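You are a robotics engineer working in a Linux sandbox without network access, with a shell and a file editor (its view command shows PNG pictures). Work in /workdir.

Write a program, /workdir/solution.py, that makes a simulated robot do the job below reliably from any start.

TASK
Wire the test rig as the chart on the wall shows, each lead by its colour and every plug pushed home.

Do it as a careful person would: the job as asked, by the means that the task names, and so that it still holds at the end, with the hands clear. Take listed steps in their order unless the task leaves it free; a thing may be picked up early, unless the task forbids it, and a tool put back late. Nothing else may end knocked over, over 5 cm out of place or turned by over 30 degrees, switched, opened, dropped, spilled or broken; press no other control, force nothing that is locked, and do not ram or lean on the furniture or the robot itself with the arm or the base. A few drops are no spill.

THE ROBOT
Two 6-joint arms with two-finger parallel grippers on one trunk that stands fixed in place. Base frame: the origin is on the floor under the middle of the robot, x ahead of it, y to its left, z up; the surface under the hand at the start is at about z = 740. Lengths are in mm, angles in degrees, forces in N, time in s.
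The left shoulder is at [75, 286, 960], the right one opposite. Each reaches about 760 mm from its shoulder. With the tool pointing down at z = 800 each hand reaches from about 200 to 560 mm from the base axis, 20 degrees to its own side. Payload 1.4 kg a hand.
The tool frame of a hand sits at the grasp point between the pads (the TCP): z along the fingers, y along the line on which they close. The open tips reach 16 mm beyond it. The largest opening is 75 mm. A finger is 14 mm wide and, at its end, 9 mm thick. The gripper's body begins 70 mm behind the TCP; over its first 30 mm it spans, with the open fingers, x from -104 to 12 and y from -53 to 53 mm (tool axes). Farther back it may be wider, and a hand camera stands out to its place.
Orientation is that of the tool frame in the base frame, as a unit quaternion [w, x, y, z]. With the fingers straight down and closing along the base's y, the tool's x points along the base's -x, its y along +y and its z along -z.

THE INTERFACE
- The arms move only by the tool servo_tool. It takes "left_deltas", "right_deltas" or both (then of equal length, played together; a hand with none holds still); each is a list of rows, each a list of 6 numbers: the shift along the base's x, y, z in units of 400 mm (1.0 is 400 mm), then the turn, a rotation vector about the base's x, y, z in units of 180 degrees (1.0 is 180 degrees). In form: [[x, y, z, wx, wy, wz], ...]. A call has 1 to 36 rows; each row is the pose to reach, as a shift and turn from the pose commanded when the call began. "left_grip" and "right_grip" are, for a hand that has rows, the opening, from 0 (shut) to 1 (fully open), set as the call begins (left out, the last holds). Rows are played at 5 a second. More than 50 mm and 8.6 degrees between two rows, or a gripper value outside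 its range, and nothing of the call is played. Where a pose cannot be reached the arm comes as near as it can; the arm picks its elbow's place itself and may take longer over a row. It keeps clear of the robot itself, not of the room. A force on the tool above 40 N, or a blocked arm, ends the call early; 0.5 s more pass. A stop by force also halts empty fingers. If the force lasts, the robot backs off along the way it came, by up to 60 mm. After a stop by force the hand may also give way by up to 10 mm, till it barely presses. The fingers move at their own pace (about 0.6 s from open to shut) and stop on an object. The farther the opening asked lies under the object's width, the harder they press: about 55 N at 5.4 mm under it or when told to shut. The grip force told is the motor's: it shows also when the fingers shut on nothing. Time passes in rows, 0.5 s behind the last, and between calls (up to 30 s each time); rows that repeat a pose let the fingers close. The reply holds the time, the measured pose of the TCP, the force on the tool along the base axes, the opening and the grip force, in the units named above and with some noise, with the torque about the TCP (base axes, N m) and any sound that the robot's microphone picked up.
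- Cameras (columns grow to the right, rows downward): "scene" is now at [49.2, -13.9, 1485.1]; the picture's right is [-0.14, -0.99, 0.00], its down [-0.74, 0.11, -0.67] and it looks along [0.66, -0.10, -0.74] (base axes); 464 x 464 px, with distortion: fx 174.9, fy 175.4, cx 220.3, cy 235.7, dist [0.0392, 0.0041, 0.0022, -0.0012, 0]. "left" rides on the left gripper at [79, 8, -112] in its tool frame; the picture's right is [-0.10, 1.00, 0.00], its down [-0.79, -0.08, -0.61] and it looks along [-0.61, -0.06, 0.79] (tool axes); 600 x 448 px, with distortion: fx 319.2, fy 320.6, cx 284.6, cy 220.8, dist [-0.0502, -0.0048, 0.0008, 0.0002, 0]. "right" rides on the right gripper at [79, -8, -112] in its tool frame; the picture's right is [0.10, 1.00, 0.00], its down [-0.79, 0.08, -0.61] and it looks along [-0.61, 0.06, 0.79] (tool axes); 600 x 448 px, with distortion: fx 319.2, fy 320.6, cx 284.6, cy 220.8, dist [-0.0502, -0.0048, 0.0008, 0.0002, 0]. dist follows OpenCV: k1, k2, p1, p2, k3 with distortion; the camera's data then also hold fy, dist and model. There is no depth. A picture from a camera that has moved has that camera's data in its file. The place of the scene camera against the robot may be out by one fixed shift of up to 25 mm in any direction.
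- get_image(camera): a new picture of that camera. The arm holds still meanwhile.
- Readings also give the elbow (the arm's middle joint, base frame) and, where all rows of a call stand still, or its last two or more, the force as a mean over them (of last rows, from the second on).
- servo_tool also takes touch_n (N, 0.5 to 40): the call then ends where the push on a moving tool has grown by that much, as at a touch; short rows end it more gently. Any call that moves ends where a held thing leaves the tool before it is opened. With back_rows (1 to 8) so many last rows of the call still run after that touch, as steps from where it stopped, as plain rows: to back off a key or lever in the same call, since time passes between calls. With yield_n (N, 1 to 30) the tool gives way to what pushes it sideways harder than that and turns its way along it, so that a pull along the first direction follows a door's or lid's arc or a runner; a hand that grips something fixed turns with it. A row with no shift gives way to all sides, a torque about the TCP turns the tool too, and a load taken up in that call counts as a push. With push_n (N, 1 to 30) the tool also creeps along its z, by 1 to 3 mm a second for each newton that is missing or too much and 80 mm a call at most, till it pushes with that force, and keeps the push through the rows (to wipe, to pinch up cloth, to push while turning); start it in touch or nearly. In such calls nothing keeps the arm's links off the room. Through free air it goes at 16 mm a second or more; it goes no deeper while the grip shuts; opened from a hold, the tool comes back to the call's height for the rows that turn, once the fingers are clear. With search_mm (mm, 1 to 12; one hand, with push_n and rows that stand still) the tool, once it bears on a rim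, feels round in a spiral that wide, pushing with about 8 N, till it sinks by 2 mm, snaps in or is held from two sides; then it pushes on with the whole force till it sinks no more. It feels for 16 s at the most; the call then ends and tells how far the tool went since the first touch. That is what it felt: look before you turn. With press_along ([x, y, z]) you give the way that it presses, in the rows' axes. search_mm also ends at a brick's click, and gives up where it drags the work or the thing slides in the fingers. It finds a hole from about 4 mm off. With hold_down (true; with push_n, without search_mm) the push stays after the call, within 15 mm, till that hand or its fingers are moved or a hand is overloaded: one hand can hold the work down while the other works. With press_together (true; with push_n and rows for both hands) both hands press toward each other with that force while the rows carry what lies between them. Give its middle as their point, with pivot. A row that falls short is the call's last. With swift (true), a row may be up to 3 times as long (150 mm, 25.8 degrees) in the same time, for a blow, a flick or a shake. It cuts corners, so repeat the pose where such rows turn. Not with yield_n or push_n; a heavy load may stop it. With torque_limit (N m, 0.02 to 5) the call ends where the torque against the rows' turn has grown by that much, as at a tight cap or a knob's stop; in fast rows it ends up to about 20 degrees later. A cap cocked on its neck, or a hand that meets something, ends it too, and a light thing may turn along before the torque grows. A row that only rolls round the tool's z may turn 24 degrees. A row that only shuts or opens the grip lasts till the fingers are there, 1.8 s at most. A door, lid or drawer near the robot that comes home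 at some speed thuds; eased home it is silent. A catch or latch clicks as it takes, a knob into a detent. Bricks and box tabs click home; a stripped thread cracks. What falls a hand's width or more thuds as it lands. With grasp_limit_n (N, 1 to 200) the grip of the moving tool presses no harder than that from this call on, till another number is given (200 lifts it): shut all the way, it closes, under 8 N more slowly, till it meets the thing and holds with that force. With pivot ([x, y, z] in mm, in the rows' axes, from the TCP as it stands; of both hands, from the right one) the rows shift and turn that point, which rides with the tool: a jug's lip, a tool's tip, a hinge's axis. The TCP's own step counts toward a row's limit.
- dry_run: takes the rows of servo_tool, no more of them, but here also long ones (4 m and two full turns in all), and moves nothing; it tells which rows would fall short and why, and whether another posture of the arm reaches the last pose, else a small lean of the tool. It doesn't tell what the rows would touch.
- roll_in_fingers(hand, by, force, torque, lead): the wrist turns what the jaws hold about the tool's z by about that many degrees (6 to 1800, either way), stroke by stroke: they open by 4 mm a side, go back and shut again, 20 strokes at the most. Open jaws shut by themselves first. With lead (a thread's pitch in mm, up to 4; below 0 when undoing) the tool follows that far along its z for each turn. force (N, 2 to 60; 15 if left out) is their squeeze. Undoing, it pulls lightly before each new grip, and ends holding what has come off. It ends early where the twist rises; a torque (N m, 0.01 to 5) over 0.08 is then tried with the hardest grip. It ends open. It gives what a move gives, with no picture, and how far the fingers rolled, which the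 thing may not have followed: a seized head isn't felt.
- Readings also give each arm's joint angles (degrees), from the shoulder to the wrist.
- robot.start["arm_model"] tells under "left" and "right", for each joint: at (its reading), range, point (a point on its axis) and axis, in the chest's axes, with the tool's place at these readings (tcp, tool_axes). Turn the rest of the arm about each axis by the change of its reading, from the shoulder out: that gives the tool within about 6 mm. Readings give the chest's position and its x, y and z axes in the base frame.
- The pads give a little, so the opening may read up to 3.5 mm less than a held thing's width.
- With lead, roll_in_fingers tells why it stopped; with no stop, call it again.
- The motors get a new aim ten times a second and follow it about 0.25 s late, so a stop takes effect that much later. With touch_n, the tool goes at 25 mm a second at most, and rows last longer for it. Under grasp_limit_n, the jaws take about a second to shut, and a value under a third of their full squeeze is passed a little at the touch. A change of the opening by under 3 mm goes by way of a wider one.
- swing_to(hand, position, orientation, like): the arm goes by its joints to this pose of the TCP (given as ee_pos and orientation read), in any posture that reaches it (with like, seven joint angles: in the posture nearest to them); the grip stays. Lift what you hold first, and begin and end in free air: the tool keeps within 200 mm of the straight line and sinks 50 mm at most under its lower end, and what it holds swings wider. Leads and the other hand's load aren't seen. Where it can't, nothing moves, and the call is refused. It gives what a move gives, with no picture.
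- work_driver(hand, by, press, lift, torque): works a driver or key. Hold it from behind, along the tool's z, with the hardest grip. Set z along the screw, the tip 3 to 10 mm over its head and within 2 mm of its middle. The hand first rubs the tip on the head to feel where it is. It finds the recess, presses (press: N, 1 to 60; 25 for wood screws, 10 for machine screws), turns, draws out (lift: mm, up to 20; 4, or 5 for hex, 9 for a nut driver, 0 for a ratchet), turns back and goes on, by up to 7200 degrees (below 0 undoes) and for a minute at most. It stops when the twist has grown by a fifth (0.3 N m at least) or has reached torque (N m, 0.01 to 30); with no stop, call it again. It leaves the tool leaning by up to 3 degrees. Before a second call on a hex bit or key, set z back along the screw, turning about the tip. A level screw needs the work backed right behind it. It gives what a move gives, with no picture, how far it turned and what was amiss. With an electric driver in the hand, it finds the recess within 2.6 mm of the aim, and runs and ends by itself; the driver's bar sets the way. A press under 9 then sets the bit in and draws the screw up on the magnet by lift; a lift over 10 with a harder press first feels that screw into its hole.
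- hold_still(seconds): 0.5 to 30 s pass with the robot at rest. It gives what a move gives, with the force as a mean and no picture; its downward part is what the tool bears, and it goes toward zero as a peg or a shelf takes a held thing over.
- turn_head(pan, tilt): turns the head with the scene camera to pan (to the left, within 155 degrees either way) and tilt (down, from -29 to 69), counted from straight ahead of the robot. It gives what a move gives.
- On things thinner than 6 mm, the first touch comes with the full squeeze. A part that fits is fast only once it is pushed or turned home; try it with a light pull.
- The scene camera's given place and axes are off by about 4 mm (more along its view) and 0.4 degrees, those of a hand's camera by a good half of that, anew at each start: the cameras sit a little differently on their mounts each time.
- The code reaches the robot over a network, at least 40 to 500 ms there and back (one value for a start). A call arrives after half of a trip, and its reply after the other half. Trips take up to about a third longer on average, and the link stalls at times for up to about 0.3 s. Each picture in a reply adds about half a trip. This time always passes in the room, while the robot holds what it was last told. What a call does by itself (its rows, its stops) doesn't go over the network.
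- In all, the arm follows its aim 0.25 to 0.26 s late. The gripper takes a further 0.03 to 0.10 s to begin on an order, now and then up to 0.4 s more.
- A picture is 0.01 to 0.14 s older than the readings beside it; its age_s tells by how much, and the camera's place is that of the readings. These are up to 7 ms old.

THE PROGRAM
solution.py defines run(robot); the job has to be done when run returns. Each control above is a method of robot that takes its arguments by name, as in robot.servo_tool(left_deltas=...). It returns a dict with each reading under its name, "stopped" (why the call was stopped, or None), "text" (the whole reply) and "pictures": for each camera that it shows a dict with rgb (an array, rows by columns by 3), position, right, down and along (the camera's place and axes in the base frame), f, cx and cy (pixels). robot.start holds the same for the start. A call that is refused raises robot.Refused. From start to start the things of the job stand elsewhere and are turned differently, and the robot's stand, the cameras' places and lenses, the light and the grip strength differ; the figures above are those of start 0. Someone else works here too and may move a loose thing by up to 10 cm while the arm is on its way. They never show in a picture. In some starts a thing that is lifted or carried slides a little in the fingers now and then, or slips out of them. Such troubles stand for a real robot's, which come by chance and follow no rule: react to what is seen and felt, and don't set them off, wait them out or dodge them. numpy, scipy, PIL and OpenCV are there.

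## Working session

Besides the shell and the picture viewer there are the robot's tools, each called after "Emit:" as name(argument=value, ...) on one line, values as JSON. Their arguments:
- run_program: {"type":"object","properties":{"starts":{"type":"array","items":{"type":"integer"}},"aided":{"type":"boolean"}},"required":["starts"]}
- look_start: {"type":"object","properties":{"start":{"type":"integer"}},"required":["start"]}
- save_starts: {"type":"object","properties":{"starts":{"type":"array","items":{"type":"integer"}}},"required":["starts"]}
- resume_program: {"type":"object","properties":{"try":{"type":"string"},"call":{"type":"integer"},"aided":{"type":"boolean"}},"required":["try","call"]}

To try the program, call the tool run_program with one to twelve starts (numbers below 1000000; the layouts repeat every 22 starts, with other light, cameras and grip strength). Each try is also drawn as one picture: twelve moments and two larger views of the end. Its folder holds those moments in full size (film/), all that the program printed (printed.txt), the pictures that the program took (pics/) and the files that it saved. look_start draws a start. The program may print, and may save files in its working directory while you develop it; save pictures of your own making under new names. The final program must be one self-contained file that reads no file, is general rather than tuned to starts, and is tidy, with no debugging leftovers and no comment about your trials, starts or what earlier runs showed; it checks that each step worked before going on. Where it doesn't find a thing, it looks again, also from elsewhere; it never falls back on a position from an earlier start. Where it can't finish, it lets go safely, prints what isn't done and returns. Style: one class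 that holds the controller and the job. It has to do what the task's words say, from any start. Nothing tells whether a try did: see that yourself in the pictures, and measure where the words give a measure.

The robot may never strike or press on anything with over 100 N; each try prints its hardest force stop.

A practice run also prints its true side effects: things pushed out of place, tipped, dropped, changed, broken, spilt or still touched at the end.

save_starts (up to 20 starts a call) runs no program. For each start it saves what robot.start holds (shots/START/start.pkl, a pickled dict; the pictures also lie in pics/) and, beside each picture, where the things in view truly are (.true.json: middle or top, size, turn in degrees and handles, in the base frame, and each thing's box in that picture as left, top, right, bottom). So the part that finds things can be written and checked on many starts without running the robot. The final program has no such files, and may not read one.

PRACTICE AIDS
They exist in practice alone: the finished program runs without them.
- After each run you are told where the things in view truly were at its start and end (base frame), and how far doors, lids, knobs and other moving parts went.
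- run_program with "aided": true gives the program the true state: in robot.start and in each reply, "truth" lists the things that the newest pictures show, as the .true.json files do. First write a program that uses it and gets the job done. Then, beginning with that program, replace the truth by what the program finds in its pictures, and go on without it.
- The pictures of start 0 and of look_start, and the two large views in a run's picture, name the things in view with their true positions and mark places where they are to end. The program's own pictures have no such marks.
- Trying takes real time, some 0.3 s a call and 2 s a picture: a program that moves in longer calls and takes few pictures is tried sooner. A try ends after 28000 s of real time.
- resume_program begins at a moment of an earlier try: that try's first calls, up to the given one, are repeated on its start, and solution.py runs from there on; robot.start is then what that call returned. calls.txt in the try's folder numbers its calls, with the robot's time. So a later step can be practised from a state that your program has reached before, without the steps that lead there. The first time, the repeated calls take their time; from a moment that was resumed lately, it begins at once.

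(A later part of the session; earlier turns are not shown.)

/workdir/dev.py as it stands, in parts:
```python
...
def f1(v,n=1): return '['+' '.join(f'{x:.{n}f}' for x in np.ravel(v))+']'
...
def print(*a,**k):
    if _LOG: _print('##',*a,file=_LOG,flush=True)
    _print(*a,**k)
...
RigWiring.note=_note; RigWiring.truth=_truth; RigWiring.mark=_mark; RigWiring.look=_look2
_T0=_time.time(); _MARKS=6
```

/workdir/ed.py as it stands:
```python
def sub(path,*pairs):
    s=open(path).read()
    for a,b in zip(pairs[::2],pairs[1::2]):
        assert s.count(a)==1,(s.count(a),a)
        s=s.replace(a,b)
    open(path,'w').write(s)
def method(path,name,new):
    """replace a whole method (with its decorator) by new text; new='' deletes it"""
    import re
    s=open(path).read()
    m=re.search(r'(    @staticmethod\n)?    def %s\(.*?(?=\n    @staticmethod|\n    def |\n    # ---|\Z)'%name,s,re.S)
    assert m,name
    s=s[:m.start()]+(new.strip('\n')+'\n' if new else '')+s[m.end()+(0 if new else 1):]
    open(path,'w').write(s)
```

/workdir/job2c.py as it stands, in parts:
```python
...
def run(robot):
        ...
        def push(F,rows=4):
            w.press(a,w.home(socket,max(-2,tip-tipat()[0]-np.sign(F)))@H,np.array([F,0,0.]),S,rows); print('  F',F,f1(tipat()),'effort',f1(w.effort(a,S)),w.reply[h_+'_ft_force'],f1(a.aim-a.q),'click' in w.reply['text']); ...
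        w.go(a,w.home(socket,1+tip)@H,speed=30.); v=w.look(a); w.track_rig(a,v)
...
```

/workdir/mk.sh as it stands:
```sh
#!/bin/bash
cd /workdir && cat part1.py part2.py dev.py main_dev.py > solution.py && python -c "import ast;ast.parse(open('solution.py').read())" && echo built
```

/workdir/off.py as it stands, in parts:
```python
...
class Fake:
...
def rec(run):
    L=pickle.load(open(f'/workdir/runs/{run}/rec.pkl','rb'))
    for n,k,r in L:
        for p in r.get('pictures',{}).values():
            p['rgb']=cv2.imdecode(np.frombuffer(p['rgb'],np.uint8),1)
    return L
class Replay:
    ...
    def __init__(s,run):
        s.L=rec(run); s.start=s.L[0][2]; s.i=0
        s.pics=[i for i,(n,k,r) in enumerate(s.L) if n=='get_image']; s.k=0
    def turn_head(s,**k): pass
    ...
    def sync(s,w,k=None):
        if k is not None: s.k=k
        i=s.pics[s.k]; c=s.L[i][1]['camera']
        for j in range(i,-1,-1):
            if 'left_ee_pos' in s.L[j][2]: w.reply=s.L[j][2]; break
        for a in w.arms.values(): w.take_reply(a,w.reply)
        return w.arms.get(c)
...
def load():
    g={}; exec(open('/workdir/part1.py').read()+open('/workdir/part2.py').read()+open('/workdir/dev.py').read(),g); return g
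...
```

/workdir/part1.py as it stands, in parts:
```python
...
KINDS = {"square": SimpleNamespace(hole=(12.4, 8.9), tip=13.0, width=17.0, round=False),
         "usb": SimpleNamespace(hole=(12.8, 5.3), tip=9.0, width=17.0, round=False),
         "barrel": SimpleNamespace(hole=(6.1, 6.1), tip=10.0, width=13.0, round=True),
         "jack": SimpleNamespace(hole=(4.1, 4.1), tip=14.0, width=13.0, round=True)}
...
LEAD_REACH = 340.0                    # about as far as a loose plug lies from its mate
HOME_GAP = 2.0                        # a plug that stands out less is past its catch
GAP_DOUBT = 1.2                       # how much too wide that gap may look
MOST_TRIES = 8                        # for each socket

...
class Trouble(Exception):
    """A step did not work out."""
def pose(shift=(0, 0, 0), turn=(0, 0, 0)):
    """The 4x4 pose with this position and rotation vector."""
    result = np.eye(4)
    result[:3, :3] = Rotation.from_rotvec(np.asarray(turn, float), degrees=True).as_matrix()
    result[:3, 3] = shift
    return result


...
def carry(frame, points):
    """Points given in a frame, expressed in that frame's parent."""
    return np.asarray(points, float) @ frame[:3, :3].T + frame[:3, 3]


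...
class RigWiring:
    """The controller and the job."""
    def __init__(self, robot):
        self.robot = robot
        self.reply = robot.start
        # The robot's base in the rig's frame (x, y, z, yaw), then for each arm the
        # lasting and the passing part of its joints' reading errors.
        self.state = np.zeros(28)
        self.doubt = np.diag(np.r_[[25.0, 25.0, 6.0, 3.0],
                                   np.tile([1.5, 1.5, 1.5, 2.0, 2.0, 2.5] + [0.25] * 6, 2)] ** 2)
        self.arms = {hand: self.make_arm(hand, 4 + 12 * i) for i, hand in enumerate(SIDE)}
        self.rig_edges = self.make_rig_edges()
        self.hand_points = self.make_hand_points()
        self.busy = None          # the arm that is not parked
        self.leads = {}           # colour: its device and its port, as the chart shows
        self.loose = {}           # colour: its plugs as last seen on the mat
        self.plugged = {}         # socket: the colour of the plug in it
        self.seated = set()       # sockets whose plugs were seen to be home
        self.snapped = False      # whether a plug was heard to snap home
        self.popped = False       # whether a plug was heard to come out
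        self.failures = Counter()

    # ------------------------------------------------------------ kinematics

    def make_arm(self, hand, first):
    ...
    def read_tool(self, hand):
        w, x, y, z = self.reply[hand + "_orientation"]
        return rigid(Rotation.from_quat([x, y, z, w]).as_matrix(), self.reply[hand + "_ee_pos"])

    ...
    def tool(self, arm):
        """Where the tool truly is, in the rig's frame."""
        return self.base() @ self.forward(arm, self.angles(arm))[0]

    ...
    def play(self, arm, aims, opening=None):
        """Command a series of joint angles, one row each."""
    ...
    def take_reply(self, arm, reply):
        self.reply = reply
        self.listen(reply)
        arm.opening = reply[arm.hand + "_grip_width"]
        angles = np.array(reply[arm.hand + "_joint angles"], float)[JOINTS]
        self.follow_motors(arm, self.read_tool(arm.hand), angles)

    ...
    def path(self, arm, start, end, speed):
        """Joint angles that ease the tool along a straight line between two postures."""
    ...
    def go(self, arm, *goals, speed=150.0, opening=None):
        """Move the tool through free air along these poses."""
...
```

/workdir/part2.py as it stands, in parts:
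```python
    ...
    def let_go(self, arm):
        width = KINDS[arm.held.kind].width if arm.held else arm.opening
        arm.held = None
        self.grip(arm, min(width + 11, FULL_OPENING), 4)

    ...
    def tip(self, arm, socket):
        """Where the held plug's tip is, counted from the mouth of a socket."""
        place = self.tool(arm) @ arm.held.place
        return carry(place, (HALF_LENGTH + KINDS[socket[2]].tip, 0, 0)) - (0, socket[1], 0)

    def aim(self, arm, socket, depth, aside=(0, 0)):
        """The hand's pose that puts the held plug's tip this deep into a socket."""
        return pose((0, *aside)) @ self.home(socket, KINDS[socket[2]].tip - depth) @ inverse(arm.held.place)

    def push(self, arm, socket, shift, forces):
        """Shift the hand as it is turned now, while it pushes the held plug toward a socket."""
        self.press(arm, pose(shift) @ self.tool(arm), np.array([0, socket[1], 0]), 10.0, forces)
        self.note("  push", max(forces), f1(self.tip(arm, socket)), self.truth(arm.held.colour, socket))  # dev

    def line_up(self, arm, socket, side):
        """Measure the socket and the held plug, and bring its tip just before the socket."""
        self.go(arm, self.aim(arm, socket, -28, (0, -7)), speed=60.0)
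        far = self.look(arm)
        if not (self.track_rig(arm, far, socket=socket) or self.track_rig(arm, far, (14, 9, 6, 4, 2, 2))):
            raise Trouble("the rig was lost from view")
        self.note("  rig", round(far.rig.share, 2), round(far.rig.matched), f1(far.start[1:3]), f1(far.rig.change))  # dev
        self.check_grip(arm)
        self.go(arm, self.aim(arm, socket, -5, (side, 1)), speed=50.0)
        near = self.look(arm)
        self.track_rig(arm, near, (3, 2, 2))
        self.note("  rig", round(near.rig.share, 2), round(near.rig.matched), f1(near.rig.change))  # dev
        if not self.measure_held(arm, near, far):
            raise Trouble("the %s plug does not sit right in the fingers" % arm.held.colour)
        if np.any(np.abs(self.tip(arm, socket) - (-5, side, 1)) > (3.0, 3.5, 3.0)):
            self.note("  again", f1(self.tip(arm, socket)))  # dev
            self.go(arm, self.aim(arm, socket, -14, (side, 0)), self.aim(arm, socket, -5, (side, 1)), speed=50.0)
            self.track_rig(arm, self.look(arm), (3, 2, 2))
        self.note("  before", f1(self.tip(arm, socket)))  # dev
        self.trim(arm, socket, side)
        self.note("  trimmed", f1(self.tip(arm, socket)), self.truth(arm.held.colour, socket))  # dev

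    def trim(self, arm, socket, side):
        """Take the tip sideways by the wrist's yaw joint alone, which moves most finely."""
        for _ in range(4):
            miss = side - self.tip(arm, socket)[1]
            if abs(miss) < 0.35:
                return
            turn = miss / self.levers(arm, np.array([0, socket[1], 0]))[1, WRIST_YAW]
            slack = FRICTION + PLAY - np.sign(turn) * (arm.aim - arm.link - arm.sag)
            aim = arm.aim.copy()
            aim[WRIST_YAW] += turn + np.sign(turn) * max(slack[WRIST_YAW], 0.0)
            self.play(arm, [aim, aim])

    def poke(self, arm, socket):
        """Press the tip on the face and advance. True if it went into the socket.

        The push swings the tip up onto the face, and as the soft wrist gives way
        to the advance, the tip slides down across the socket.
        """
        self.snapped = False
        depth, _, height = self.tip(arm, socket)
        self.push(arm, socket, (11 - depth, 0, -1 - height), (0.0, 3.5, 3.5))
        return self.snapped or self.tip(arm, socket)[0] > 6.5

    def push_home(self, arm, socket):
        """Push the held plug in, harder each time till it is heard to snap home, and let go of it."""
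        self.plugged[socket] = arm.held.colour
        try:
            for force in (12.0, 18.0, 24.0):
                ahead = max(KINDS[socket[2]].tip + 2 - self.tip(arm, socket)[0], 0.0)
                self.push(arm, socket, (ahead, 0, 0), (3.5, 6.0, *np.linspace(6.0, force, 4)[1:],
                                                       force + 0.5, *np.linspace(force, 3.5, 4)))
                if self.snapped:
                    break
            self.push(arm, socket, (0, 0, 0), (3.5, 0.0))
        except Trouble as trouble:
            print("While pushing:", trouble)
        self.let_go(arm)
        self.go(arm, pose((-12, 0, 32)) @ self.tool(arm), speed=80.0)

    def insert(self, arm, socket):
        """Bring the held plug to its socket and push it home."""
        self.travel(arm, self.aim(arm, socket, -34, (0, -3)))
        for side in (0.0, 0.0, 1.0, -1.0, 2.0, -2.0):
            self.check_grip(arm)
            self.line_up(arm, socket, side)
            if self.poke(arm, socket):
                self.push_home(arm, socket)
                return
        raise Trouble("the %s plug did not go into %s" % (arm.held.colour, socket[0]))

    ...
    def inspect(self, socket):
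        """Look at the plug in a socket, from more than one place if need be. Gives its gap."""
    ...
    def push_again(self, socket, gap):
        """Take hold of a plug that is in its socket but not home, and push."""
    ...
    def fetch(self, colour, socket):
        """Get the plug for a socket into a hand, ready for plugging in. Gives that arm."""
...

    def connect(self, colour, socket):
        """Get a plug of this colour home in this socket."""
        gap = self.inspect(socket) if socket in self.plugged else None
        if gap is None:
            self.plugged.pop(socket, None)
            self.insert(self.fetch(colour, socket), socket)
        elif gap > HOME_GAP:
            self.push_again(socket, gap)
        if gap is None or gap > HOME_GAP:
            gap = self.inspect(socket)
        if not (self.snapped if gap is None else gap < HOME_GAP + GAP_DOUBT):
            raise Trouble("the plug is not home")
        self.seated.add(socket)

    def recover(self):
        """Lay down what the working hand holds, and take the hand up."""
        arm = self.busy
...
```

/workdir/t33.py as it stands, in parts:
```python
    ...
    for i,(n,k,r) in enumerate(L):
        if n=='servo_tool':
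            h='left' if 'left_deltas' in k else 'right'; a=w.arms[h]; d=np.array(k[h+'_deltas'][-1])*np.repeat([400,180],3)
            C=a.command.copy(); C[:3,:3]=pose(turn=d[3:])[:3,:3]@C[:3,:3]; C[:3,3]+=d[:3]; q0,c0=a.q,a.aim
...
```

```bash
cd /workdir; cat > /tmp/e1.py <<'EOF'
import sys; sys.path.insert(0,'/workdir')
from ed import *
sub('part2.py','''        self.go(arm, self.aim(arm, socket, -5, (side, 1)), speed=50.0)
''','''        self.go(arm, self.aim(arm, socket, -5, (side, 3)), speed=50.0)
''','''(-5, side, 1)) > (3.0, 3.5, 3.0)):''','''(-5, side, 3)) > (3.0, 3.5, 3.0)):''',
'self.aim(arm, socket, -14, (side, 0)), self.aim(arm, socket, -5, (side, 1)), speed','self.aim(arm, socket, -14, (side, 1)), self.aim(arm, socket, -5, (side, 3)), speed',
'''        self.trim(arm, socket, side)
        self.note("  trimmed", f1(self.tip(arm, socket)), self.truth(arm.held.colour, socket))  # dev
''','''        self.trim(arm, socket, side, 1.0)
        depth, _, height = self.tip(arm, socket)
        self.push(arm, socket, (1 - depth, 0, 4.5 - height), (0.0, 0.0))
        self.trim(arm, socket, side, 0.4)
        self.note("  trimmed", f1(self.tip(arm, socket)), self.truth(arm.held.colour, socket))  # dev
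''','"""Measure the socket and the held plug, and bring its tip just before the socket."""','"""Measure the socket and the held plug, and set its tip lightly on the face just above the socket."""',
'def trim(self, arm, socket, side):','def trim(self, arm, socket, side, tolerance):','if abs(miss) < 0.35:','if abs(miss) < tolerance:',
'self.play(arm, [aim, aim])','self.play(arm, np.linspace(arm.aim, aim, 5)[1:])')
method('part2.py','poke','''
    def poke(self, arm, socket):
        """Press the tip on the face and advance. Gives how deep it seems to have gone into the socket.

        As the soft wrist gives way to the advance, the tip slides down across the socket.
        """
        self.push(arm, socket, (0, 0, 0), (0.0, 3.5))
        touch, _, height = self.tip(arm, socket)
        self.push(arm, socket, (max(11 - touch, 8), 0, -1 - height), (3.5, 3.5))
        return self.tip(arm, socket)[0] - min(touch, 1.0)
''')
method('part2.py','push_home','''
    def push_home(self, arm, socket, depth):
        """Push a held plug that is this deep in a socket all the way in, and let go of it.

        False, with the plug still in the hand, if it neither snaps nor goes that far.
        """
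        length, mouth = KINDS[socket[2]].tip, self.tip(arm, socket)[0] - depth
        for force in (17.0, 24.0):
            try:
                self.push(arm, socket, (max(length + 2 - depth, 2.0), 0, 0),
                          (3.5, 7.0, *np.linspace(7.0, force, 4)[1:], force + 0.5, *np.linspace(force, 3.5, 4)))
            except Trouble as trouble:
                print("While pushing:", trouble)
            depth = self.tip(arm, socket)[0] - mouth
            if self.snapped or depth < 4.0:
                break
        self.push(arm, socket, (0, 0, 0), (3.5, 0.0))
        if not self.snapped and depth < length - 3.0:
            return False
        self.plugged[socket] = arm.held.colour
        self.let_go(arm)
        self.go(arm, pose((-12, 0, 32)) @ self.tool(arm), speed=80.0)
        return True
''')
sub('part2.py','''            self.line_up(arm, socket, side)
            if self.poke(arm, socket):
                self.push_home(arm, socket)
                return
''','''            self.snapped = False
            self.line_up(arm, socket, side)
            depth = self.poke(arm, socket)
            if (self.snapped or depth > 2.8) and self.push_home(arm, socket, depth):
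                return
''','''        self.push_home(arm, socket)

''','''        if not self.push_home(arm, socket, KINDS[socket[2]].tip - gap):
            self.let_go(arm)
            raise Trouble("the plug does not go in")

''','gap < HOME_GAP + GAP_DOUBT','gap < MOST_GAP')
sub('part1.py','''HOME_GAP = 2.0                        # a plug that stands out less is past its catch
GAP_DOUBT = 1.2                       # how much too wide that gap may look
''','''HOME_GAP = 1.2                        # a plug that seems to stand out more is pushed once more
MOST_GAP = 2.0                        # and after that, it may seem to stand out this much
''')
method('part2.py','connect','''
    def connect(self, colour, socket):
        """Get a plug of this colour home in this socket."""
        self.snapped = False
        gap = self.inspect(socket) if socket in self.plugged else None
        if gap is None:
            self.plugged.pop(socket, None)
            self.insert(self.fetch(colour, socket), socket)
            gap = self.inspect(socket)
        if gap is not None and gap > HOME_GAP:
            self.push_again(socket, gap)
            gap = self.inspect(socket)
        if not (self.snapped if gap is None else gap < MOST_GAP):
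            raise Trouble("the plug is not home")
        self.seated.add(socket)
''')
EOF
python /tmp/e1.py; sed -i 's/_MARKS=6/_MARKS=22/' dev.py; ./mk.sh
```

```text
built
```

Emit:
run_program(starts=[0,2,3,4,8,10], aided=true)

```text
start 0: the program ran to its end; ended at 841 s after 393 calls; force stops 0; side effects: none; picture: runs/023_start0/film.png
truly, at the start (base frame, mm): red lead middle [342.0, 127.0, 743.0]; red plug middle [334.0, 302.0, 746.0], turned 2.0 degrees; red plug middle [350.0, -47.0, 746.0], turned -178.0 degrees; yellow lead middle [383.0, 130.0, 743.0]; yellow plug middle [369.0, 306.0, 746.0], turned 5.0 degrees; yellow plug middle [397.0, -46.0, 746.0], turned -175.0 degrees; blue lead middle [479.0, 110.0, 743.0]; blue plug middle [479.0, 286.0, 746.0], turned 0.0 degrees; blue plug middle [478.0, -67.0, 746.0], turned 180.0 degrees; green lead middle [313.0, -274.0, 743.0]; green plug middle [295.0, -98.0, 746.0], turned 6.0 degrees; green plug middle [330.0, -450.0, 746.0], turned -174.0 degrees; white lead middle [394.0, -335.0, 743.0]; white plug middle [411.0, -161.0, 746.0], turned -6.0 degrees; white plug middle [377.0, -509.0, 746.0], turned 174.0 degrees; purple lead middle [457.0, -314.0, 743.0]
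truly, at the end (base frame, mm): red lead middle [475.0, 145.0, 771.0]; red plug middle [544.0, 272.0, 782.0], turned -90.0 degrees; red plug middle [544.0, 20.0, 782.0], turned -91.0 degrees; yellow lead middle [482.0, 61.0, 774.0]; yellow plug middle [545.0, 190.0, 782.0], turned -90.0 degrees; yellow plug middle [545.0, -59.0, 783.0], turned -91.0 degrees; blue lead middle [455.0, 46.0, 762.0]; blue plug middle [545.0, 108.0, 782.0], turned -90.0 degrees; blue plug middle [545.0, -20.0, 782.0], turned -90.0 degrees; green lead middle [458.0, -224.0, 766.0]; green plug middle [545.0, -140.0, 782.0], turned -90.0 degrees; green plug middle [545.0, -308.0, 782.0], turned -90.0 degrees; white lead middle [466.0, -287.0, 766.0]; white plug middle [543.0, -180.0, 782.0], turned -89.0 degrees; white plug middle [544.0, -390.0, 782.0], turned -90.0 degrees; purple lead middle [479.0, -347.0, 767.0]
All plugs are home.
clock 840.9 calls 393 pics 115 real 1060

start 2: the program ran to its end; ended at 805 s after 382 calls; force stops 0; side effects: none; picture: runs/023_start2/film.png
truly, at the start (base frame, mm): red lead middle [259.0, 123.0, 743.0]; red plug middle [268.0, 297.0, 746.0], turned -3.0 degrees; red plug middle [249.0, -52.0, 746.0], turned 177.0 degrees; yellow lead middle [406.0, 112.0, 743.0]; yellow plug middle [447.0, 284.0, 746.0], turned -12.0 degrees; yellow plug middle [362.0, -58.0, 746.0], turned 166.0 degrees; blue lead middle [425.0, 128.0, 743.0]; blue plug middle [405.0, 302.0, 746.0], turned 6.0 degrees; blue plug middle [450.0, -47.0, 746.0], turned -173.0 degrees; green lead middle [268.0, -301.0, 743.0]; green plug middle [251.0, -125.0, 746.0], turned 5.0 degrees; green plug middle [284.0, -477.0, 746.0], turned -175.0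 degrees; white lead middle [362.0, -317.0, 743.0]; white plug middle [369.0, -142.0, 746.0], turned -2.0 degrees; white plug middle [354.0, -491.0, 746.0], turned 178.0 degrees; purple lead middle [443.0, -307.0, 743.0]
truly, at the end (base frame, mm): red lead middle [425.0, 144.0, 768.0]; red plug middle [493.0, 272.0, 781.0], turned -89.0 degrees; red plug middle [494.0, 20.0, 782.0], turned -90.0 degrees; yellow lead middle [432.0, 61.0, 772.0]; yellow plug middle [495.0, 190.0, 782.0], turned -89.0 degrees; yellow plug middle [495.0, -60.0, 783.0], turned -91.0 degrees; blue lead middle [406.0, 48.0, 761.0]; blue plug middle [495.0, 108.0, 782.0], turned -90.0 degrees; blue plug middle [496.0, -20.0, 782.0], turned -90.0 degrees; green lead middle [408.0, -225.0, 765.0]; green plug middle [495.0, -140.0, 782.0], turned -89.0 degrees; green plug middle [495.0, -308.0, 782.0], turned -91.0 degrees; white lead middle [416.0, -286.0, 766.0]; white plug middle [493.0, -180.0, 782.0], turned -90.0 degrees; white plug middle [493.0, -390.0, 783.0], turned -91.0 degrees; purple lead middle [429.0, -347.0, 767.0]
Stopped: the arm was stopped: stopped in row 20 (left hand): the arm was blocked; the commanded pose is now the measured one
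All plugs are home.
clock 804.6 calls 382 pics 113 real 1029

start 3: the program ran to its end; ended at 1014 s after 476 calls; force stops 0; side effects: none; picture: runs/023_start3/film.png
truly, at the start (base frame, mm): red lead middle [301.0, -16.0, 743.0]; red plug middle [299.0, 159.0, 746.0], turned 1.0 degrees; red plug middle [303.0, -191.0, 746.0], turned -179.0 degrees; yellow lead middle [456.0, 6.0, 746.0]; yellow plug middle [469.0, 182.0, 746.0], turned -5.0 degrees; yellow plug middle [441.0, -169.0, 746.0], turned 175.0 degrees; blue lead middle [408.0, 81.0, 743.0]; blue plug middle [375.0, 254.0, 746.0], turned 11.0 degrees; blue plug middle [442.0, -92.0, 746.0], turned -169.0 degrees; green lead middle [259.0, -380.0, 743.0]; green plug middle [257.0, -204.0, 746.0], turned 0.0 degrees; green plug middle [260.0, -557.0, 746.0], turned -180.0 degrees; white lead middle [339.0, -304.0, 743.0]; white plug middle [338.0, -129.0, 746.0], turned 0.0 degrees; white plug middle [340.0, -478.0, 746.0], turned -180.0 degrees; purple lead middle [410.0, -365.0, 743.0]
truly, at the end (base frame, mm): red lead middle [428.0, 96.0, 767.0]; red plug middle [494.0, 222.0, 782.0], turned -89.0 degrees; red plug middle [494.0, -29.0, 782.0], turned -91.0 degrees; yellow lead middle [432.0, 15.0, 760.0]; yellow plug middle [495.0, 140.0, 782.0], turned -89.0 degrees; yellow plug middle [495.0, -109.0, 781.0], turned -91.0 degrees; blue lead middle [409.0, 81.0, 743.0]; blue plug middle [375.0, 254.0, 746.0], turned 11.0 degrees; blue plug middle [449.0, -91.0, 746.0], turned -164.0 degrees; green lead middle [408.0, -273.0, 766.0]; green plug middle [495.0, -190.0, 783.0], turned -90.0 degrees; green plug middle [495.0, -357.0, 783.0], turned -91.0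 degrees; white lead middle [416.0, -336.0, 765.0]; white plug middle [494.0, -230.0, 782.0], turned -90.0 degrees; white plug middle [493.0, -440.0, 782.0], turned -91.0 degrees; purple lead middle [429.0, -397.0, 767.0]
blue plug for SONAR: the arm was stopped: stopped in row 20 (right hand): the arm was blocked (forearm on something outside); the commanded pose is now the measured one
blue plug for SONAR: the arm was stopped: stopped in row 21 (right hand): the arm was blocked; the commanded pose is now the measured one
blue plug for A: the fingers did not get around the blue plug
blue plug for A: the fingers did not get around the blue plug
purple plug for SPEAKER: the plug is not home
purple plug for SPEAKER: the plug is not home
blue plug for SONAR: the arm was stopped: stopped in row 21 (right hand): the arm was blocked (forearm on something outside); the commanded pose is now the measured one
blue plug for SONAR: the arm was stopped: stopped in row 18 (right hand): the arm was blocked (forearm on something outside); the commanded pose is now the measured one
blue plug for A: the fingers did not get around the blue plug
blue plug for A: the fingers did not get around the blue plug
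Stopped: the arm was stopped: stopped in row 19 (left hand): the arm was blocked; the commanded pose is now the measured one
Not done: the green plug is not home in SERVO
Not done: the blue plug is not home in SONAR
Not done: the blue plug is not home in A
Not done: the purple plug is not home in SPEAKER
Not done: the white plug is not home in USB
clock 1014.0 calls 476 pics 142 real 1287

start 4: the program ran to its end; ended at 920 s after 420 calls; force stops 0; side effects: none; picture: runs/023_start4/film.png
truly, at the start (base frame, mm): red lead middle [295.0, 68.0, 743.0]; red plug middle [267.0, 241.0, 746.0], turned 9.0 degrees; red plug middle [323.0, -104.0, 746.0], turned -171.0 degrees; yellow lead middle [357.0, 83.0, 743.0]; yellow plug middle [354.0, 260.0, 746.0], turned 1.0 degrees; yellow plug middle [360.0, -93.0, 746.0], turned -179.0 degrees; blue lead middle [414.0, 93.0, 743.0]; blue plug middle [425.0, 269.0, 746.0], turned -4.0 degrees; blue plug middle [403.0, -83.0, 746.0], turned 176.0 degrees; green lead middle [277.0, -340.0, 743.0]; green plug middle [248.0, -166.0, 746.0], turned 9.0 degrees; green plug middle [306.0, -514.0, 746.0], turned -171.0 degrees; white lead middle [352.0, -343.0, 743.0]; white plug middle [343.0, -169.0, 746.0], turned 3.0 degrees; white plug middle [361.0, -517.0, 746.0], turned -177.0 degrees; purple lead middle [445.0, -332.0, 743.0]
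truly, at the end (base frame, mm): red lead middle [426.0, 95.0, 770.0]; red plug middle [494.0, 222.0, 782.0], turned -90.0 degrees; red plug middle [494.0, -30.0, 782.0], turned -90.0 degrees; yellow lead middle [433.0, 10.0, 773.0]; yellow plug middle [495.0, 140.0, 782.0], turned -90.0 degrees; yellow plug middle [495.0, -110.0, 782.0], turned -90.0 degrees; blue lead middle [406.0, -2.0, 761.0]; blue plug middle [495.0, 58.0, 782.0], turned -90.0 degrees; blue plug middle [495.0, -70.0, 782.0], turned -90.0 degrees; green lead middle [409.0, -275.0, 763.0]; green plug middle [495.0, -190.0, 782.0], turned -89.0 degrees; green plug middle [496.0, -358.0, 782.0], turned -90.0 degrees; white lead middle [416.0, -337.0, 763.0]; white plug middle [493.0, -230.0, 782.0], turned -90.0 degrees; white plug middle [494.0, -440.0, 782.0], turned -91.0 degrees; purple lead middle [430.0, -397.0, 768.0]
purple plug for SPEAKER: the arm was stopped: stopped in row 10 (left hand): the arm was blocked; the commanded pose is now the measured one
Stopped: the arm was stopped: stopped in row 16 (left hand): the arm was blocked (forearm on something outside); the commanded pose is now the measured one
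Not done: the purple plug is not home in SPEAKER
Not done: the white plug is not home in USB
clock 919.4 calls 420 pics 118 real 1157

start 8: the program ran to its end; ended at 1018 s after 490 calls; force stops 0; side effects: none; picture: runs/023_start8/film.png
truly, at the start (base frame, mm): red lead middle [269.0, -11.0, 743.0]; red plug middle [239.0, 161.0, 746.0], turned 10.0 degrees; red plug middle [300.0, -183.0, 746.0], turned -170.0 degrees; yellow lead middle [400.0, 81.0, 744.0]; yellow plug middle [461.0, 245.0, 746.0], turned -16.0 degrees; yellow plug middle [355.0, -87.0, 746.0], turned 174.0 degrees; blue lead middle [426.0, 86.0, 743.0]; blue plug middle [401.0, 262.0, 746.0], turned 1.0 degrees; blue plug middle [448.0, -90.0, 746.0], turned -177.0 degrees; green lead middle [276.0, -389.0, 743.0]; green plug middle [252.0, -214.0, 746.0], turned 8.0 degrees; green plug middle [300.0, -564.0, 746.0], turned -172.0 degrees; white lead middle [456.0, -357.0, 743.0]; white plug middle [438.0, -183.0, 746.0], turned 6.0 degrees; white plug middle [473.0, -530.0, 746.0], turned -174.0 degrees; purple lead middle [408.0, -302.0, 743.0]
truly, at the end (base frame, mm): red lead middle [426.0, 96.0, 774.0]; red plug middle [494.0, 222.0, 782.0], turned -90.0 degrees; red plug middle [494.0, -30.0, 782.0], turned -91.0 degrees; yellow lead middle [427.0, 17.0, 769.0]; yellow plug middle [495.0, 140.0, 782.0], turned -89.0 degrees; yellow plug middle [495.0, -110.0, 783.0], turned -90.0 degrees; blue lead middle [407.0, 3.0, 761.0]; blue plug middle [495.0, 59.0, 782.0], turned -91.0 degrees; blue plug middle [495.0, -70.0, 782.0], turned -90.0 degrees; green lead middle [409.0, -275.0, 762.0]; green plug middle [495.0, -190.0, 782.0], turned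 -89.0 degrees; green plug middle [496.0, -358.0, 782.0], turned -90.0 degrees; white lead middle [418.0, -334.0, 763.0]; white plug middle [494.0, -230.0, 782.0], turned -90.0 degrees; white plug middle [493.0, -440.0, 782.0], turned -91.0 degrees; purple lead middle [429.0, -396.0, 766.0]
yellow plug for B: the yellow plug did not go into B
yellow plug for B: the fingers did not get around the yellow plug
white plug for CAMERA: the arm was stopped: stopped in row 10 (left hand): the arm was blocked; the commanded pose is now the measured one
purple plug for SPEAKER: the plug is not home
Stopped: the arm was stopped: stopped in row 12 (left hand): the arm was blocked; the commanded pose is now the measured one
All plugs are home.
clock 1017.4 calls 490 pics 135 real 1333

start 10: the program ran to its end; ended at 1385 s after 631 calls; force stops 0; side effects: none; picture: runs/023_start10/film.png
truly, at the start (base frame, mm): red lead middle [250.0, 184.0, 743.0]; red plug middle [248.0, 359.0, 746.0], turned 1.0 degrees; red plug middle [251.0, 9.0, 746.0], turned -179.0 degrees; yellow lead middle [292.0, 175.0, 743.0]; yellow plug middle [281.0, 350.0, 746.0], turned 4.0 degrees; yellow plug middle [304.0, -2.0, 746.0], turned -176.0 degrees; blue lead middle [391.0, 59.0, 743.0]; blue plug middle [364.0, 233.0, 746.0], turned 9.0 degrees; blue plug middle [418.0, -116.0, 746.0], turned -171.0 degrees; green lead middle [217.0, -279.0, 743.0]; green plug middle [245.0, -104.0, 746.0], turned -9.0 degrees; green plug middle [189.0, -453.0, 746.0], turned 171.0 degrees; white lead middle [372.0, -187.0, 744.0]; white plug middle [347.0, -14.0, 746.0], turned 12.0 degrees; white plug middle [417.0, -356.0, 746.0], turned -168.0 degrees; purple lead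 middle [388.0, -287.0, 743.0]
truly, at the end (base frame, mm): red lead middle [355.0, 115.0, 791.0]; red plug middle [397.0, 67.0, 747.0], turned 55.0 degrees; red plug middle [441.0, 70.0, 783.0], turned -89.0 degrees; yellow lead middle [387.0, 111.0, 763.0]; yellow plug middle [445.0, 240.0, 782.0], turned -89.0 degrees; yellow plug middle [445.0, -10.0, 783.0], turned -90.0 degrees; blue lead middle [361.0, 92.0, 763.0]; blue plug middle [445.0, 158.0, 782.0], turned -90.0 degrees; blue plug middle [445.0, 30.0, 782.0], turned -89.0 degrees; green lead middle [291.0, -320.0, 754.0]; green plug middle [446.0, -258.0, 782.0], turned -90.0 degrees; green plug middle [188.0, -452.0, 746.0], turned 162.0 degrees; white lead middle [365.0, -236.0, 765.0]; white plug middle [443.0, -131.0, 783.0], turned -88.0 degrees; white plug middle [444.0, -340.0, 782.0], turned -90.0 degrees; purple lead middle [379.0, -296.0, 765.0]
blue plug for SONAR: the arm was stopped: stopped in row 17 (right hand): the arm was blocked (forearm on something outside); the commanded pose is now the measured one
blue plug for SONAR: the arm was stopped: stopped in row 17 (right hand): the arm was blocked (forearm on something outside); the commanded pose is now the measured one
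yellow plug for B: the fingers did not get around the yellow plug
yellow plug for B: the yellow plug did not go into B
purple plug for SPEAKER: the plug is not home
purple plug for SOUND: the plug does not go in
green plug for D: no loose green plug was found
green plug for D: no loose green plug was found
green plug for D: the arm was stopped: stopped in row 13 (left hand): the arm was blocked; the commanded pose is now the measured one
green plug for D: no loose green plug was found
Stopped: the arm was stopped: stopped in row 12 (left hand): the arm was blocked (forearm on something outside); the commanded pose is now the measured one
Not done: the green plug is not home in D
Not done: the purple plug is not home in SPEAKER
clock 1384.8 calls 631 pics 188 real 1813
```

```bash
cd /workdir; cat > t34.py <<'EOF'
# every stop: where the hand and the elbow were, and where it was going
from off import *
g=load(); globals().update(g)
for run in sys.argv[1:]:
    L=pickle.load(open(f'runs/{run}/rec.pkl','rb')); pic=-1; prev=None
    for i,(n,k,r) in enumerate(L):
        pic+=n=='get_image'
        if n=='servo_tool' and r['stopped']:
            h='left' if 'left_deltas' in k else 'right'; d=np.array(k[h+'_deltas'][-1])*np.repeat([400,180],3)
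            def ypl(q):
                w,x,y,z=q; G=Rotation.from_quat([x,y,z,w]).as_matrix(); return f"yaw {np.degrees(np.arctan2(-G[0,1],G[1,1])):.0f} lean {np.degrees(np.arccos(-G[2,2])):.0f}"
            print(run,i,pic,h,r['stopped'][10:70].split(';')[0],'| from',f1(prev[h+'_ee_pos'],0),ypl(prev[h+'_orientation']),'by',f1(d,0),'| at',f1(r[h+'_ee_pos'],0),ypl(r[h+'_orientation']),'elbow',f1(r[h+'_elbow'],0),'q',f1(r[h+'_joint angles'],0),'F',f1(r[h+'_ft_force'],0))
        if 'left_ee_pos' in r: prev=r
EOF
python t34.py 023_start2 023_start3 023_start4 023_start8 023_start10
```

```text
023_start2 378 112 left  row 20 (left hand): the arm was blocked | from [243 482 1002] yaw -1 lean 0 by [216 -522 -164 -11 -13 -81] | at [486 187 920] yaw -57 lean 9 elbow [255 246 1154] q [16 44 0 57 75 82 -41] F [6 -2 1]
023_start3 85 28 right  row 20 (right hand): the arm was blocked (forearm on someth | from [239 -482 1001] yaw -0 lean 4 by [133 719 -167 42 -33 94] | at [489 -230 951] yaw 46 lean 17 elbow [244 -280 1164] q [7 38 0 59 74 75 -37] F [2 -0 1]
023_start3 93 29 right  row 21 (right hand): the arm was blocked | from [236 -475 1002] yaw -0 lean 3 by [137 716 -168 42 -33 95] | at [488 -229 959] yaw 47 lean 18 elbow [244 -276 1168] q [7 39 0 56 77 74 -38] F [-3 0 -0]
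023_start3 395 115 right  row 21 (right hand): the arm was blocked (forearm on someth | from [238 -476 1004] yaw -0 lean 3 by [136 717 -168 41 -34 96] | at [494 -222 960] yaw 48 lean 19 elbow [246 -274 1166] q [7 39 0 56 76 74 -38] F [-2 -8 6]
023_start3 403 116 right  row 18 (right hand): the arm was blocked (forearm on someth | from [238 -477 1004] yaw 0 lean 3 by [138 720 -168 42 -33 95] | at [508 -261 952] yaw 44 lean 18 elbow [236 -287 1172] q [4 36 0 62 68 78 -38] F [-1 -0 1]
023_start3 472 141 left  row 19 (left hand): the arm was blocked | from [246 473 1007] yaw -0 lean 2 by [215 -599 -166 -20 -23 -78] | at [498 223 961] yaw -45 lean 15 elbow [242 267 1162] q [10 39 0 56 74 80 -34] F [-3 -3 -2]
023_start4 224 64 left  row 10 (left hand): the arm was blocked | from [461 -45 846] yaw -81 lean 16 by [-218 528 162 12 13 81] | at [487 193 926] yaw -55 lean 8 elbow [250 245 1155] q [16 42 0 58 74 85 -38] F [2 -0 0]
023_start4 416 117 left  row 16 (left hand): the arm was blocked (forearm on somethi | from [242 486 1003] yaw -0 lean 1 by [212 -617 -161 -21 -24 -80] | at [498 292 955] yaw -38 lean 14 elbow [234 296 1174] q [2 35 0 63 70 82 -36] F [-1 1 0]
023_start8 266 78 left  row 10 (left hand): the arm was blocked | from [458 -49 849] yaw -79 lean 17 by [-201 532 162 12 12 78] | at [488 178 922] yaw -55 lean 9 elbow [242 239 1158] q [18 41 0 60 70 86 -37] F [-2 -0 -0]
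023_start8 486 134 left  row 12 (left hand): the arm was blocked | from [455 -130 850] yaw -79 lean 30 by [-199 613 161 21 23 78] | at [498 140 924] yaw -54 lean 15 elbow [244 232 1154] q [20 42 0 59 66 83 -32] F [-5 2 -1]
023_start10 35 14 right  row 17 (right hand): the arm was blocked (forearm on someth | from [245 -475 1005] yaw -5 lean 1 by [114 689 -208 40 -32 93] | at [439 -310 962] yaw 30 lean 16 elbow [193 -308 1200] q [-4 25 0 77 70 76 -32] F [-5 -5 -2]
023_start10 43 15 right  row 17 (right hand): the arm was blocked (forearm on someth | from [236 -476 998] yaw -5 lean 2 by [125 691 -203 40 -33 94] | at [437 -314 957] yaw 29 lean 16 elbow [194 -311 1197] q [-5 25 0 78 70 76 -33] F [-6 -7 0]
023_start10 589 173 left  row 13 (left hand): the arm was blocked | from [405 -29 851] yaw -76 lean 5 by [-154 501 155 1 -0 79] | at [409 202 948] yaw -50 lean 3 elbow [210 253 1189] q [18 32 0 72 80 88 -32] F [-2 -0 0]
023_start10 627 187 left  row 12 (left hand): the arm was blocked (forearm on somethi | from [259 477 1002] yaw 3 lean 4 by [149 -510 -155 -0 -1 -79] | at [416 354 972] yaw -27 lean 5 elbow [188 312 1201] q [-6 24 0 76 76 88 -33] F [5 1 4]
```

```bash
cd /workdir; cat > t35.py <<'EOF'
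from off import *
g=load(); globals().update(g)
for run,X in (('023_start2',507.5),('023_start3',507.5),('023_start4',507.5),('023_start8',507.5),('023_start10',457.5)):
    L=pickle.load(open(f'runs/{run}/rec.pkl','rb')); S=pickle.load(open(f'runs/{run}/snaps.pkl','rb')); w=RigWiring(Fake(L[0][2])); w.__dict__.update(pickle.loads(S[-1][1])); w.note=lambda *a:None; out=[]
    for i,(n,k,r) in enumerate(L):
        if n=='servo_tool' and r['stopped']:
            a=w.arms['left' if 'left_deltas' in k else 'right']; w.take_reply(a,r); a.aim=a.link=a.q
            P=carry(w.tool(a),w.hand_points); out.append(f1(P[P[:,0].argmax()],0)+f1(w.hand_points[P[:,0].argmax()],0))
    print(run,*out)
EOF
python t35.py; grep -E "gap (SPEAKER|SOUND|USB|CAMERA|SERVO)" runs/023_start{3,10}/log.txt | cut -d: -f2 | cut -c1-150
```

```text
023_start2 [63 237 223][-100 37 -72]
023_start3 [68 -64 263][-100 -37 -72] [67 -64 272][-100 -37 -72] [71 -57 275][-100 -37 -72] [78 -96 272][-100 -37 -72] [73 346 273][-100 37 -72]
023_start4 [64 295 227][-100 37 -72] [77 423 266][-100 37 -72]
023_start8 [65 279 221][-100 37 -72] [72 251 231][-100 37 -72]
023_start10 [75 -257 271][-100 -37 -72] [75 -263 264][-100 -37 -72] [53 194 226][-100 37 -72] [68 387 262][-100 37 -72]
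 236/ 74   gap SPEAKER [(1.2, 0.81), (2.1, 0.75), (2.2, 0.78), (6.8, 0.76), (10.2, 0.66)] cover 0.99 rig 0.65 
 248/ 76   gap SPEAKER [(1.0, 0.8), (2.1, 0.78), (2.1, 0.82), (7.2, 0.73), (10.3, 0.73)] cover 0.99 rig 0.69 
 252/ 77   gap SPEAKER [(1.5, 0.77), (2.0, 0.89), (4.2, 0.67), (7.6, 0.61), (9.6, 0.7)] cover 0.99 rig 0.65 
 264/ 79   gap SPEAKER [(1.1, 0.83), (2.1, 0.88), (4.5, 0.7), (7.6, 0.66), (10.4, 0.65)] cover 0.99 rig 0.65 
 289/ 86   gap SOUND [(0.7, 0.92), (0.7, 0.93), (4.1, 0.75), (7.0, 0.58), (9.5, 0.52)] cover 1.0 rig 0.81 
 316/ 93   gap CAMERA [(0.9, 0.81), (0.9, 0.81), (2.6, 0.6), (6.9, 0.59), (10.1, 0.59)] cover 0.98 rig 0.66 T[493 -440 783] -91.0 88
 341/100   gap USB [(0.4, 0.84), (1.2, 0.82), (3.9, 0.71), (6.3, 0.64), (10.3, 0.69)] cover 0.88 rig 0.75 T[494 -230 782] -90.0 90
 365/107   gap SERVO [(1.0, 0.87), (1.2, 0.83), (2.0, 0.83), (7.0, 0.65), (9.8, 0.64)] cover 0.97 rig 0.7 T[495 -357 783] -91.0 88
 446/133   gap SPEAKER [(0.6, 0.8), (1.7, 0.84), (4.2, 0.82), (6.9, 0.69), (9.2, 0.68)] cover 0.99 rig 0.63 
 458/135   gap SPEAKER [(1.4, 0.78), (1.5, 0.85), (4.3, 0.7), (8.0, 0.65), (9.5, 0.64)] cover 0.99 rig 0.65 
 460/136   gap SPEAKER [(0.4, 0.82), (1.7, 0.84), (4.5, 0.7), (7.1, 0.65), (9.1, 0.69)] cover 0.99 rig 0.59 
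 462/137   gap CAMERA [(0.7, 0.87), (0.7, 0.88), (3.6, 0.62), (6.5, 0.61), (9.7, 0.64)] cover 0.99 rig 0.61 T[493 -440 782] -91.0 89
 464/138   gap SERVO [(0.9, 0.84), (1.5, 0.91), (3.2, 0.68), (7.0, 0.69), (10.0, 0.62)] cover 0.98 rig 0.75 T[495 -357 783] -91.0 88
 466/139   gap SOUND [(0.7, 0.9), (0.9, 0.83), (4.5, 0.76), (7.1, 0.65), (9.9, 0.58)] cover 1.0 rig 0.75 
 468/140   gap USB [(0.6, 0.8), (1.5, 0.83), (4.1, 0.68), (7.0, 0.59), (9.5, 0.67)] cover 0.88 rig 0.78 T[494 -230 782] -90.0 90
 292/ 83   gap SPEAKER [(0.7, 0.25), (2.3, 0.24), (2.4, 0.26), (8.2, 0.34), (10.2, 0.33)] cover 0.0 rig 0.61 
 294/ 84   gap SPEAKER [(1.5, 0.27), (1.7, 0.17), (3.5, 0.21), (7.2, 0.15), (11.3, 0.3)] cover 0.16 rig 0.87 
 296/ 85   gap SPEAKER [(1.1, 0.13), (1.3, 0.23), (3.2, 0.13), (6.8, 0.15), (10.8, 0.29)] cover 0.0 rig 0.75 
 300/ 86   gap SPEAKER [(1.3, 0.27), (1.4, 0.3), (3.4, 0.27), (7.5, 0.44), (9.9, 0.37)] cover 0.0 rig 0.7 
 302/ 87   gap SPEAKER [(1.2, 0.33), (2.1, 0.27), (3.6, 0.28), (7.1, 0.27), (10.7, 0.31)] cover 0.02 rig 0.79 
 304/ 88   gap SPEAKER [(0.9, 0.25), (1.1, 0.15), (3.1, 0.13), (8.3, 0.16), (10.7, 0.2)] cover 0.0 rig 0.79 
 337/ 98   gap SPEAKER [(0.2, 0.74), (1.3, 0.85), (4.6, 0.64), (7.7, 0.62), (10.4, 0.57)] cover 0.99 rig 0.71 
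 349/100   gap SPEAKER [(1.3, 0.78), (1.4, 0.74), (4.0, 0.57), (7.6, 0.55), (9.1, 0.6)] cover 0.99 rig 0.66 
 372/107   gap SOUND [(1.3, 0.61), (1.6, 0.64), (2.5, 0.59), (7.1, 0.69), (10.3, 0.32)] cover 0.94 rig 0.7 
 385/109   gap SOUND [(0.5, 0.66), (1.1, 0.57), (3.8, 0.52), (6.6, 0.56), (9.7, 0.54)] cover 1.0 rig 0.75 
 410/116   gap CAMERA [(0.4, 0.79), (0.6, 0.8), (4.2, 0.64), (6.7, 0.58), (10.2, 0.56)] cover 1.0 rig 0.64 T[444 -340 782] -90.0 88
 434/123   gap USB [(0.6, 0.74), (1.1, 0.57), (3.6, 0.56), (7.6, 0.58), (9.7, 0.32)] cover 0.92 rig 0.74 T[443 -131 783] -88.0 88
 477/138   gap SERVO [(0.3, 0.78), (0.5, 0.84), (4.5, 0.68), (6.8, 0.53), (9.4, 0.51)] cover 0.97 rig 0.72 T[446 -258 782] -90.0 89
 617/183   gap SPEAKER [(1.2, 0.71), (1.5, 0.74), (4.7, 0.52), (7.1, 0.51), (11.2, 0.7)] cover 0.99 rig 0.76 
 619/184   gap CAMERA [(0.4, 0.8), (0.6, 0.89), (3.7, 0.64), (7.4, 0.65), (10.0, 0.52)] cover 0.99 rig 0.69 T[444 -340 782] -90.0 89
 621/185   gap SERVO [(0.5, 0.81), (0.5, 0.81), (4.0, 0.57), (7.1, 0.62), (9.4, 0.57)] cover 0.97 rig 0.67 T[446 -258 782] -90.0 89
 623/186   gap SOUND [(0.4, 0.64), (1.0, 0.61), (3.6, 0.55), (7.0, 0.53), (10.4, 0.38)] cover 1.0 rig 0.75 
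 625/187   gap USB [(0.5, 0.75), (1.1, 0.75), (4.0, 0.64), (7.3, 0.55), (9.7, 0.45)] cover 0.9 rig 0.77 T[443 -131 783] -88.0 88
```

```bash
cd /workdir; cat > s1.py <<'EOF'
# one line for each attempt at a socket
import sys,re
for run in sys.argv[1:]:
    out=[]
    for l in open(f'runs/{run}/log.txt'):
        if '=====' in l: p=l.split(); k=re.search(r'/ *(\d+)',l)[1]; out.append(f"{k}:{l.split('=====')[1].split()[1][:4]} ")
        elif not out: continue
        elif 'turning' in l: out[-1]+='T'
        elif 'trimmed' in l: out[-1]+='p'
        elif 'heard' in l: out[-1]+={'snap':'!','pop':'<POP>','thud':'<THUD>'}.get(l.split()[-1],'<%s>'%l.split('heard')[1].strip())
        elif 'push 17.5' in l: out[-1]+='h'
        elif 'push 24.5' in l: out[-1]+='H'
        elif l.startswith('##') and 'clock' not in l and 'Not done' not in l: out[-1]+=' {'+re.sub(r'.*?: ','',l.strip(),1)[:45].replace('the ','')+'}'
    print(run,' | '.join(out))
EOF
python s1.py 023_start{0,2,3,4,8,10}
```

```text
023_start0 13:SONA p!h | 20:A p!h | 27:JOYS p!h | 34:B p!h | 41:BATT p!h | 48:POWE p!hhH | 57:SPEA p!hhH | 66:SOUN p!h | 73:CAME p!h | 80:USB p!h | 87:SERV p!h | 94:D p!h {## All plugs are home.}
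023_start2 13:SONA p!h | 20:A p!h | 28:JOYS p!h | 35:B p!h | 43:BATT p!hhH | 53:POWE p!hhH | 62:SPEA p!h | 69:SOUN p!h | 76:CAME p!h | 83:USB p!h | 90:SERV p!h | 97:D p!h {arm was stopped: stopped in row 20 (left } {## All plugs are home.}
023_start3 13:JOYS p!h | 20:B p!h | 27:SONA  {arm was stopped: stopped in row 20 (right} | 28:SONA  {arm was stopped: stopped in row 21 (right} | 29:A  {fingers did not get around blue plug} | 37:A  {fingers did not get around blue plug} | 45:BATT Tp!h | 57:POWE p!h | 67:SPEA p!hhH {plug is not home} | 76:SPEA hH {plug is not home} | 79:SOUN p!h | 86:CAME p!h | 93:USB p!h | 100:SERV p!h | 107:D p!h | 114:SONA  {arm was stopped: stopped in row 21 (right} | 115:SONA  {arm was stopped: stopped in row 18 (right} | 116:A  {fingers did not get around blue plug} | 124:A  {fingers did not get around blue plug} | 132:SPEA hH {arm was stopped: stopped in row 19 (left }
023_start4 13:SONA p!h | 20:A p!h | 27:JOYS p!h | 34:B p!h | 41:BATT TphH!h | 55:POWE p!hhH | 64:SPEA  {arm was stopped: stopped in row 10 (left } | 64:SPEA p!hhH | 73:SOUN p!h | 80:CAME pp!h | 89:USB p!h | 97:SERV p!h | 104:D p!h {arm was stopped: stopped in row 16 (left }
023_start8 13:SONA p!h | 20:A p!h | 27:JOYS p!h | 34:B pppppp {yellow plug did not go into B} | 51:B  {fingers did not get around yellow plu} | 59:BATT Tp!h | 71:POWE p!h | 78:CAME  {arm was stopped: stopped in row 10 (left } | 78:CAME p!h | 85:USB p!h | 92:SPEA p!hhH {plug is not home} | 101:SPEA hH | 104:SOUN phH!h | 113:SERV p!h | 120:D p!h | 127:B p!h {arm was stopped: stopped in row 12 (left } {## All plugs are home.}
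023_start10 13:SONA  {arm was stopped: stopped in row 17 (right} | 14:SONA  {arm was stopped: stopped in row 17 (right} | 15:A p!h | 26:JOYS p!h | 33:B  {fingers did not get around yellow plu} | 41:B pppppp {yellow plug did not go into B} | 61:BATT p!h | 69:POWE p!h | 76:SPEA phH {plug is not home} | 85:SPEA p!hhH | 100:SOUN p!hhH {plug does not go in} | 108:SOUN  | 109:CAME p!h | 116:USB p!h | 123:SERV p!h | 138:D  {no loose green plug was found} | 147:D  {no loose green plug was found} | 156:SONA <POP>phH!h | 166:B p!h | 173:D  {arm was stopped: stopped in row 13 (left } | 173:D  {no loose green plug was found} {arm was stopped: stopped in row 12 (left }/workdir/s1.py:13: DeprecationWarning: 'count' is passed as positional argument
  elif l.startswith('##') and 'clock' not in l and 'Not done' not in l: out[-1]+=' {'+re.sub(r'.*?: ','',l.strip(),1)[:45].replace('the ','')+'}'
```

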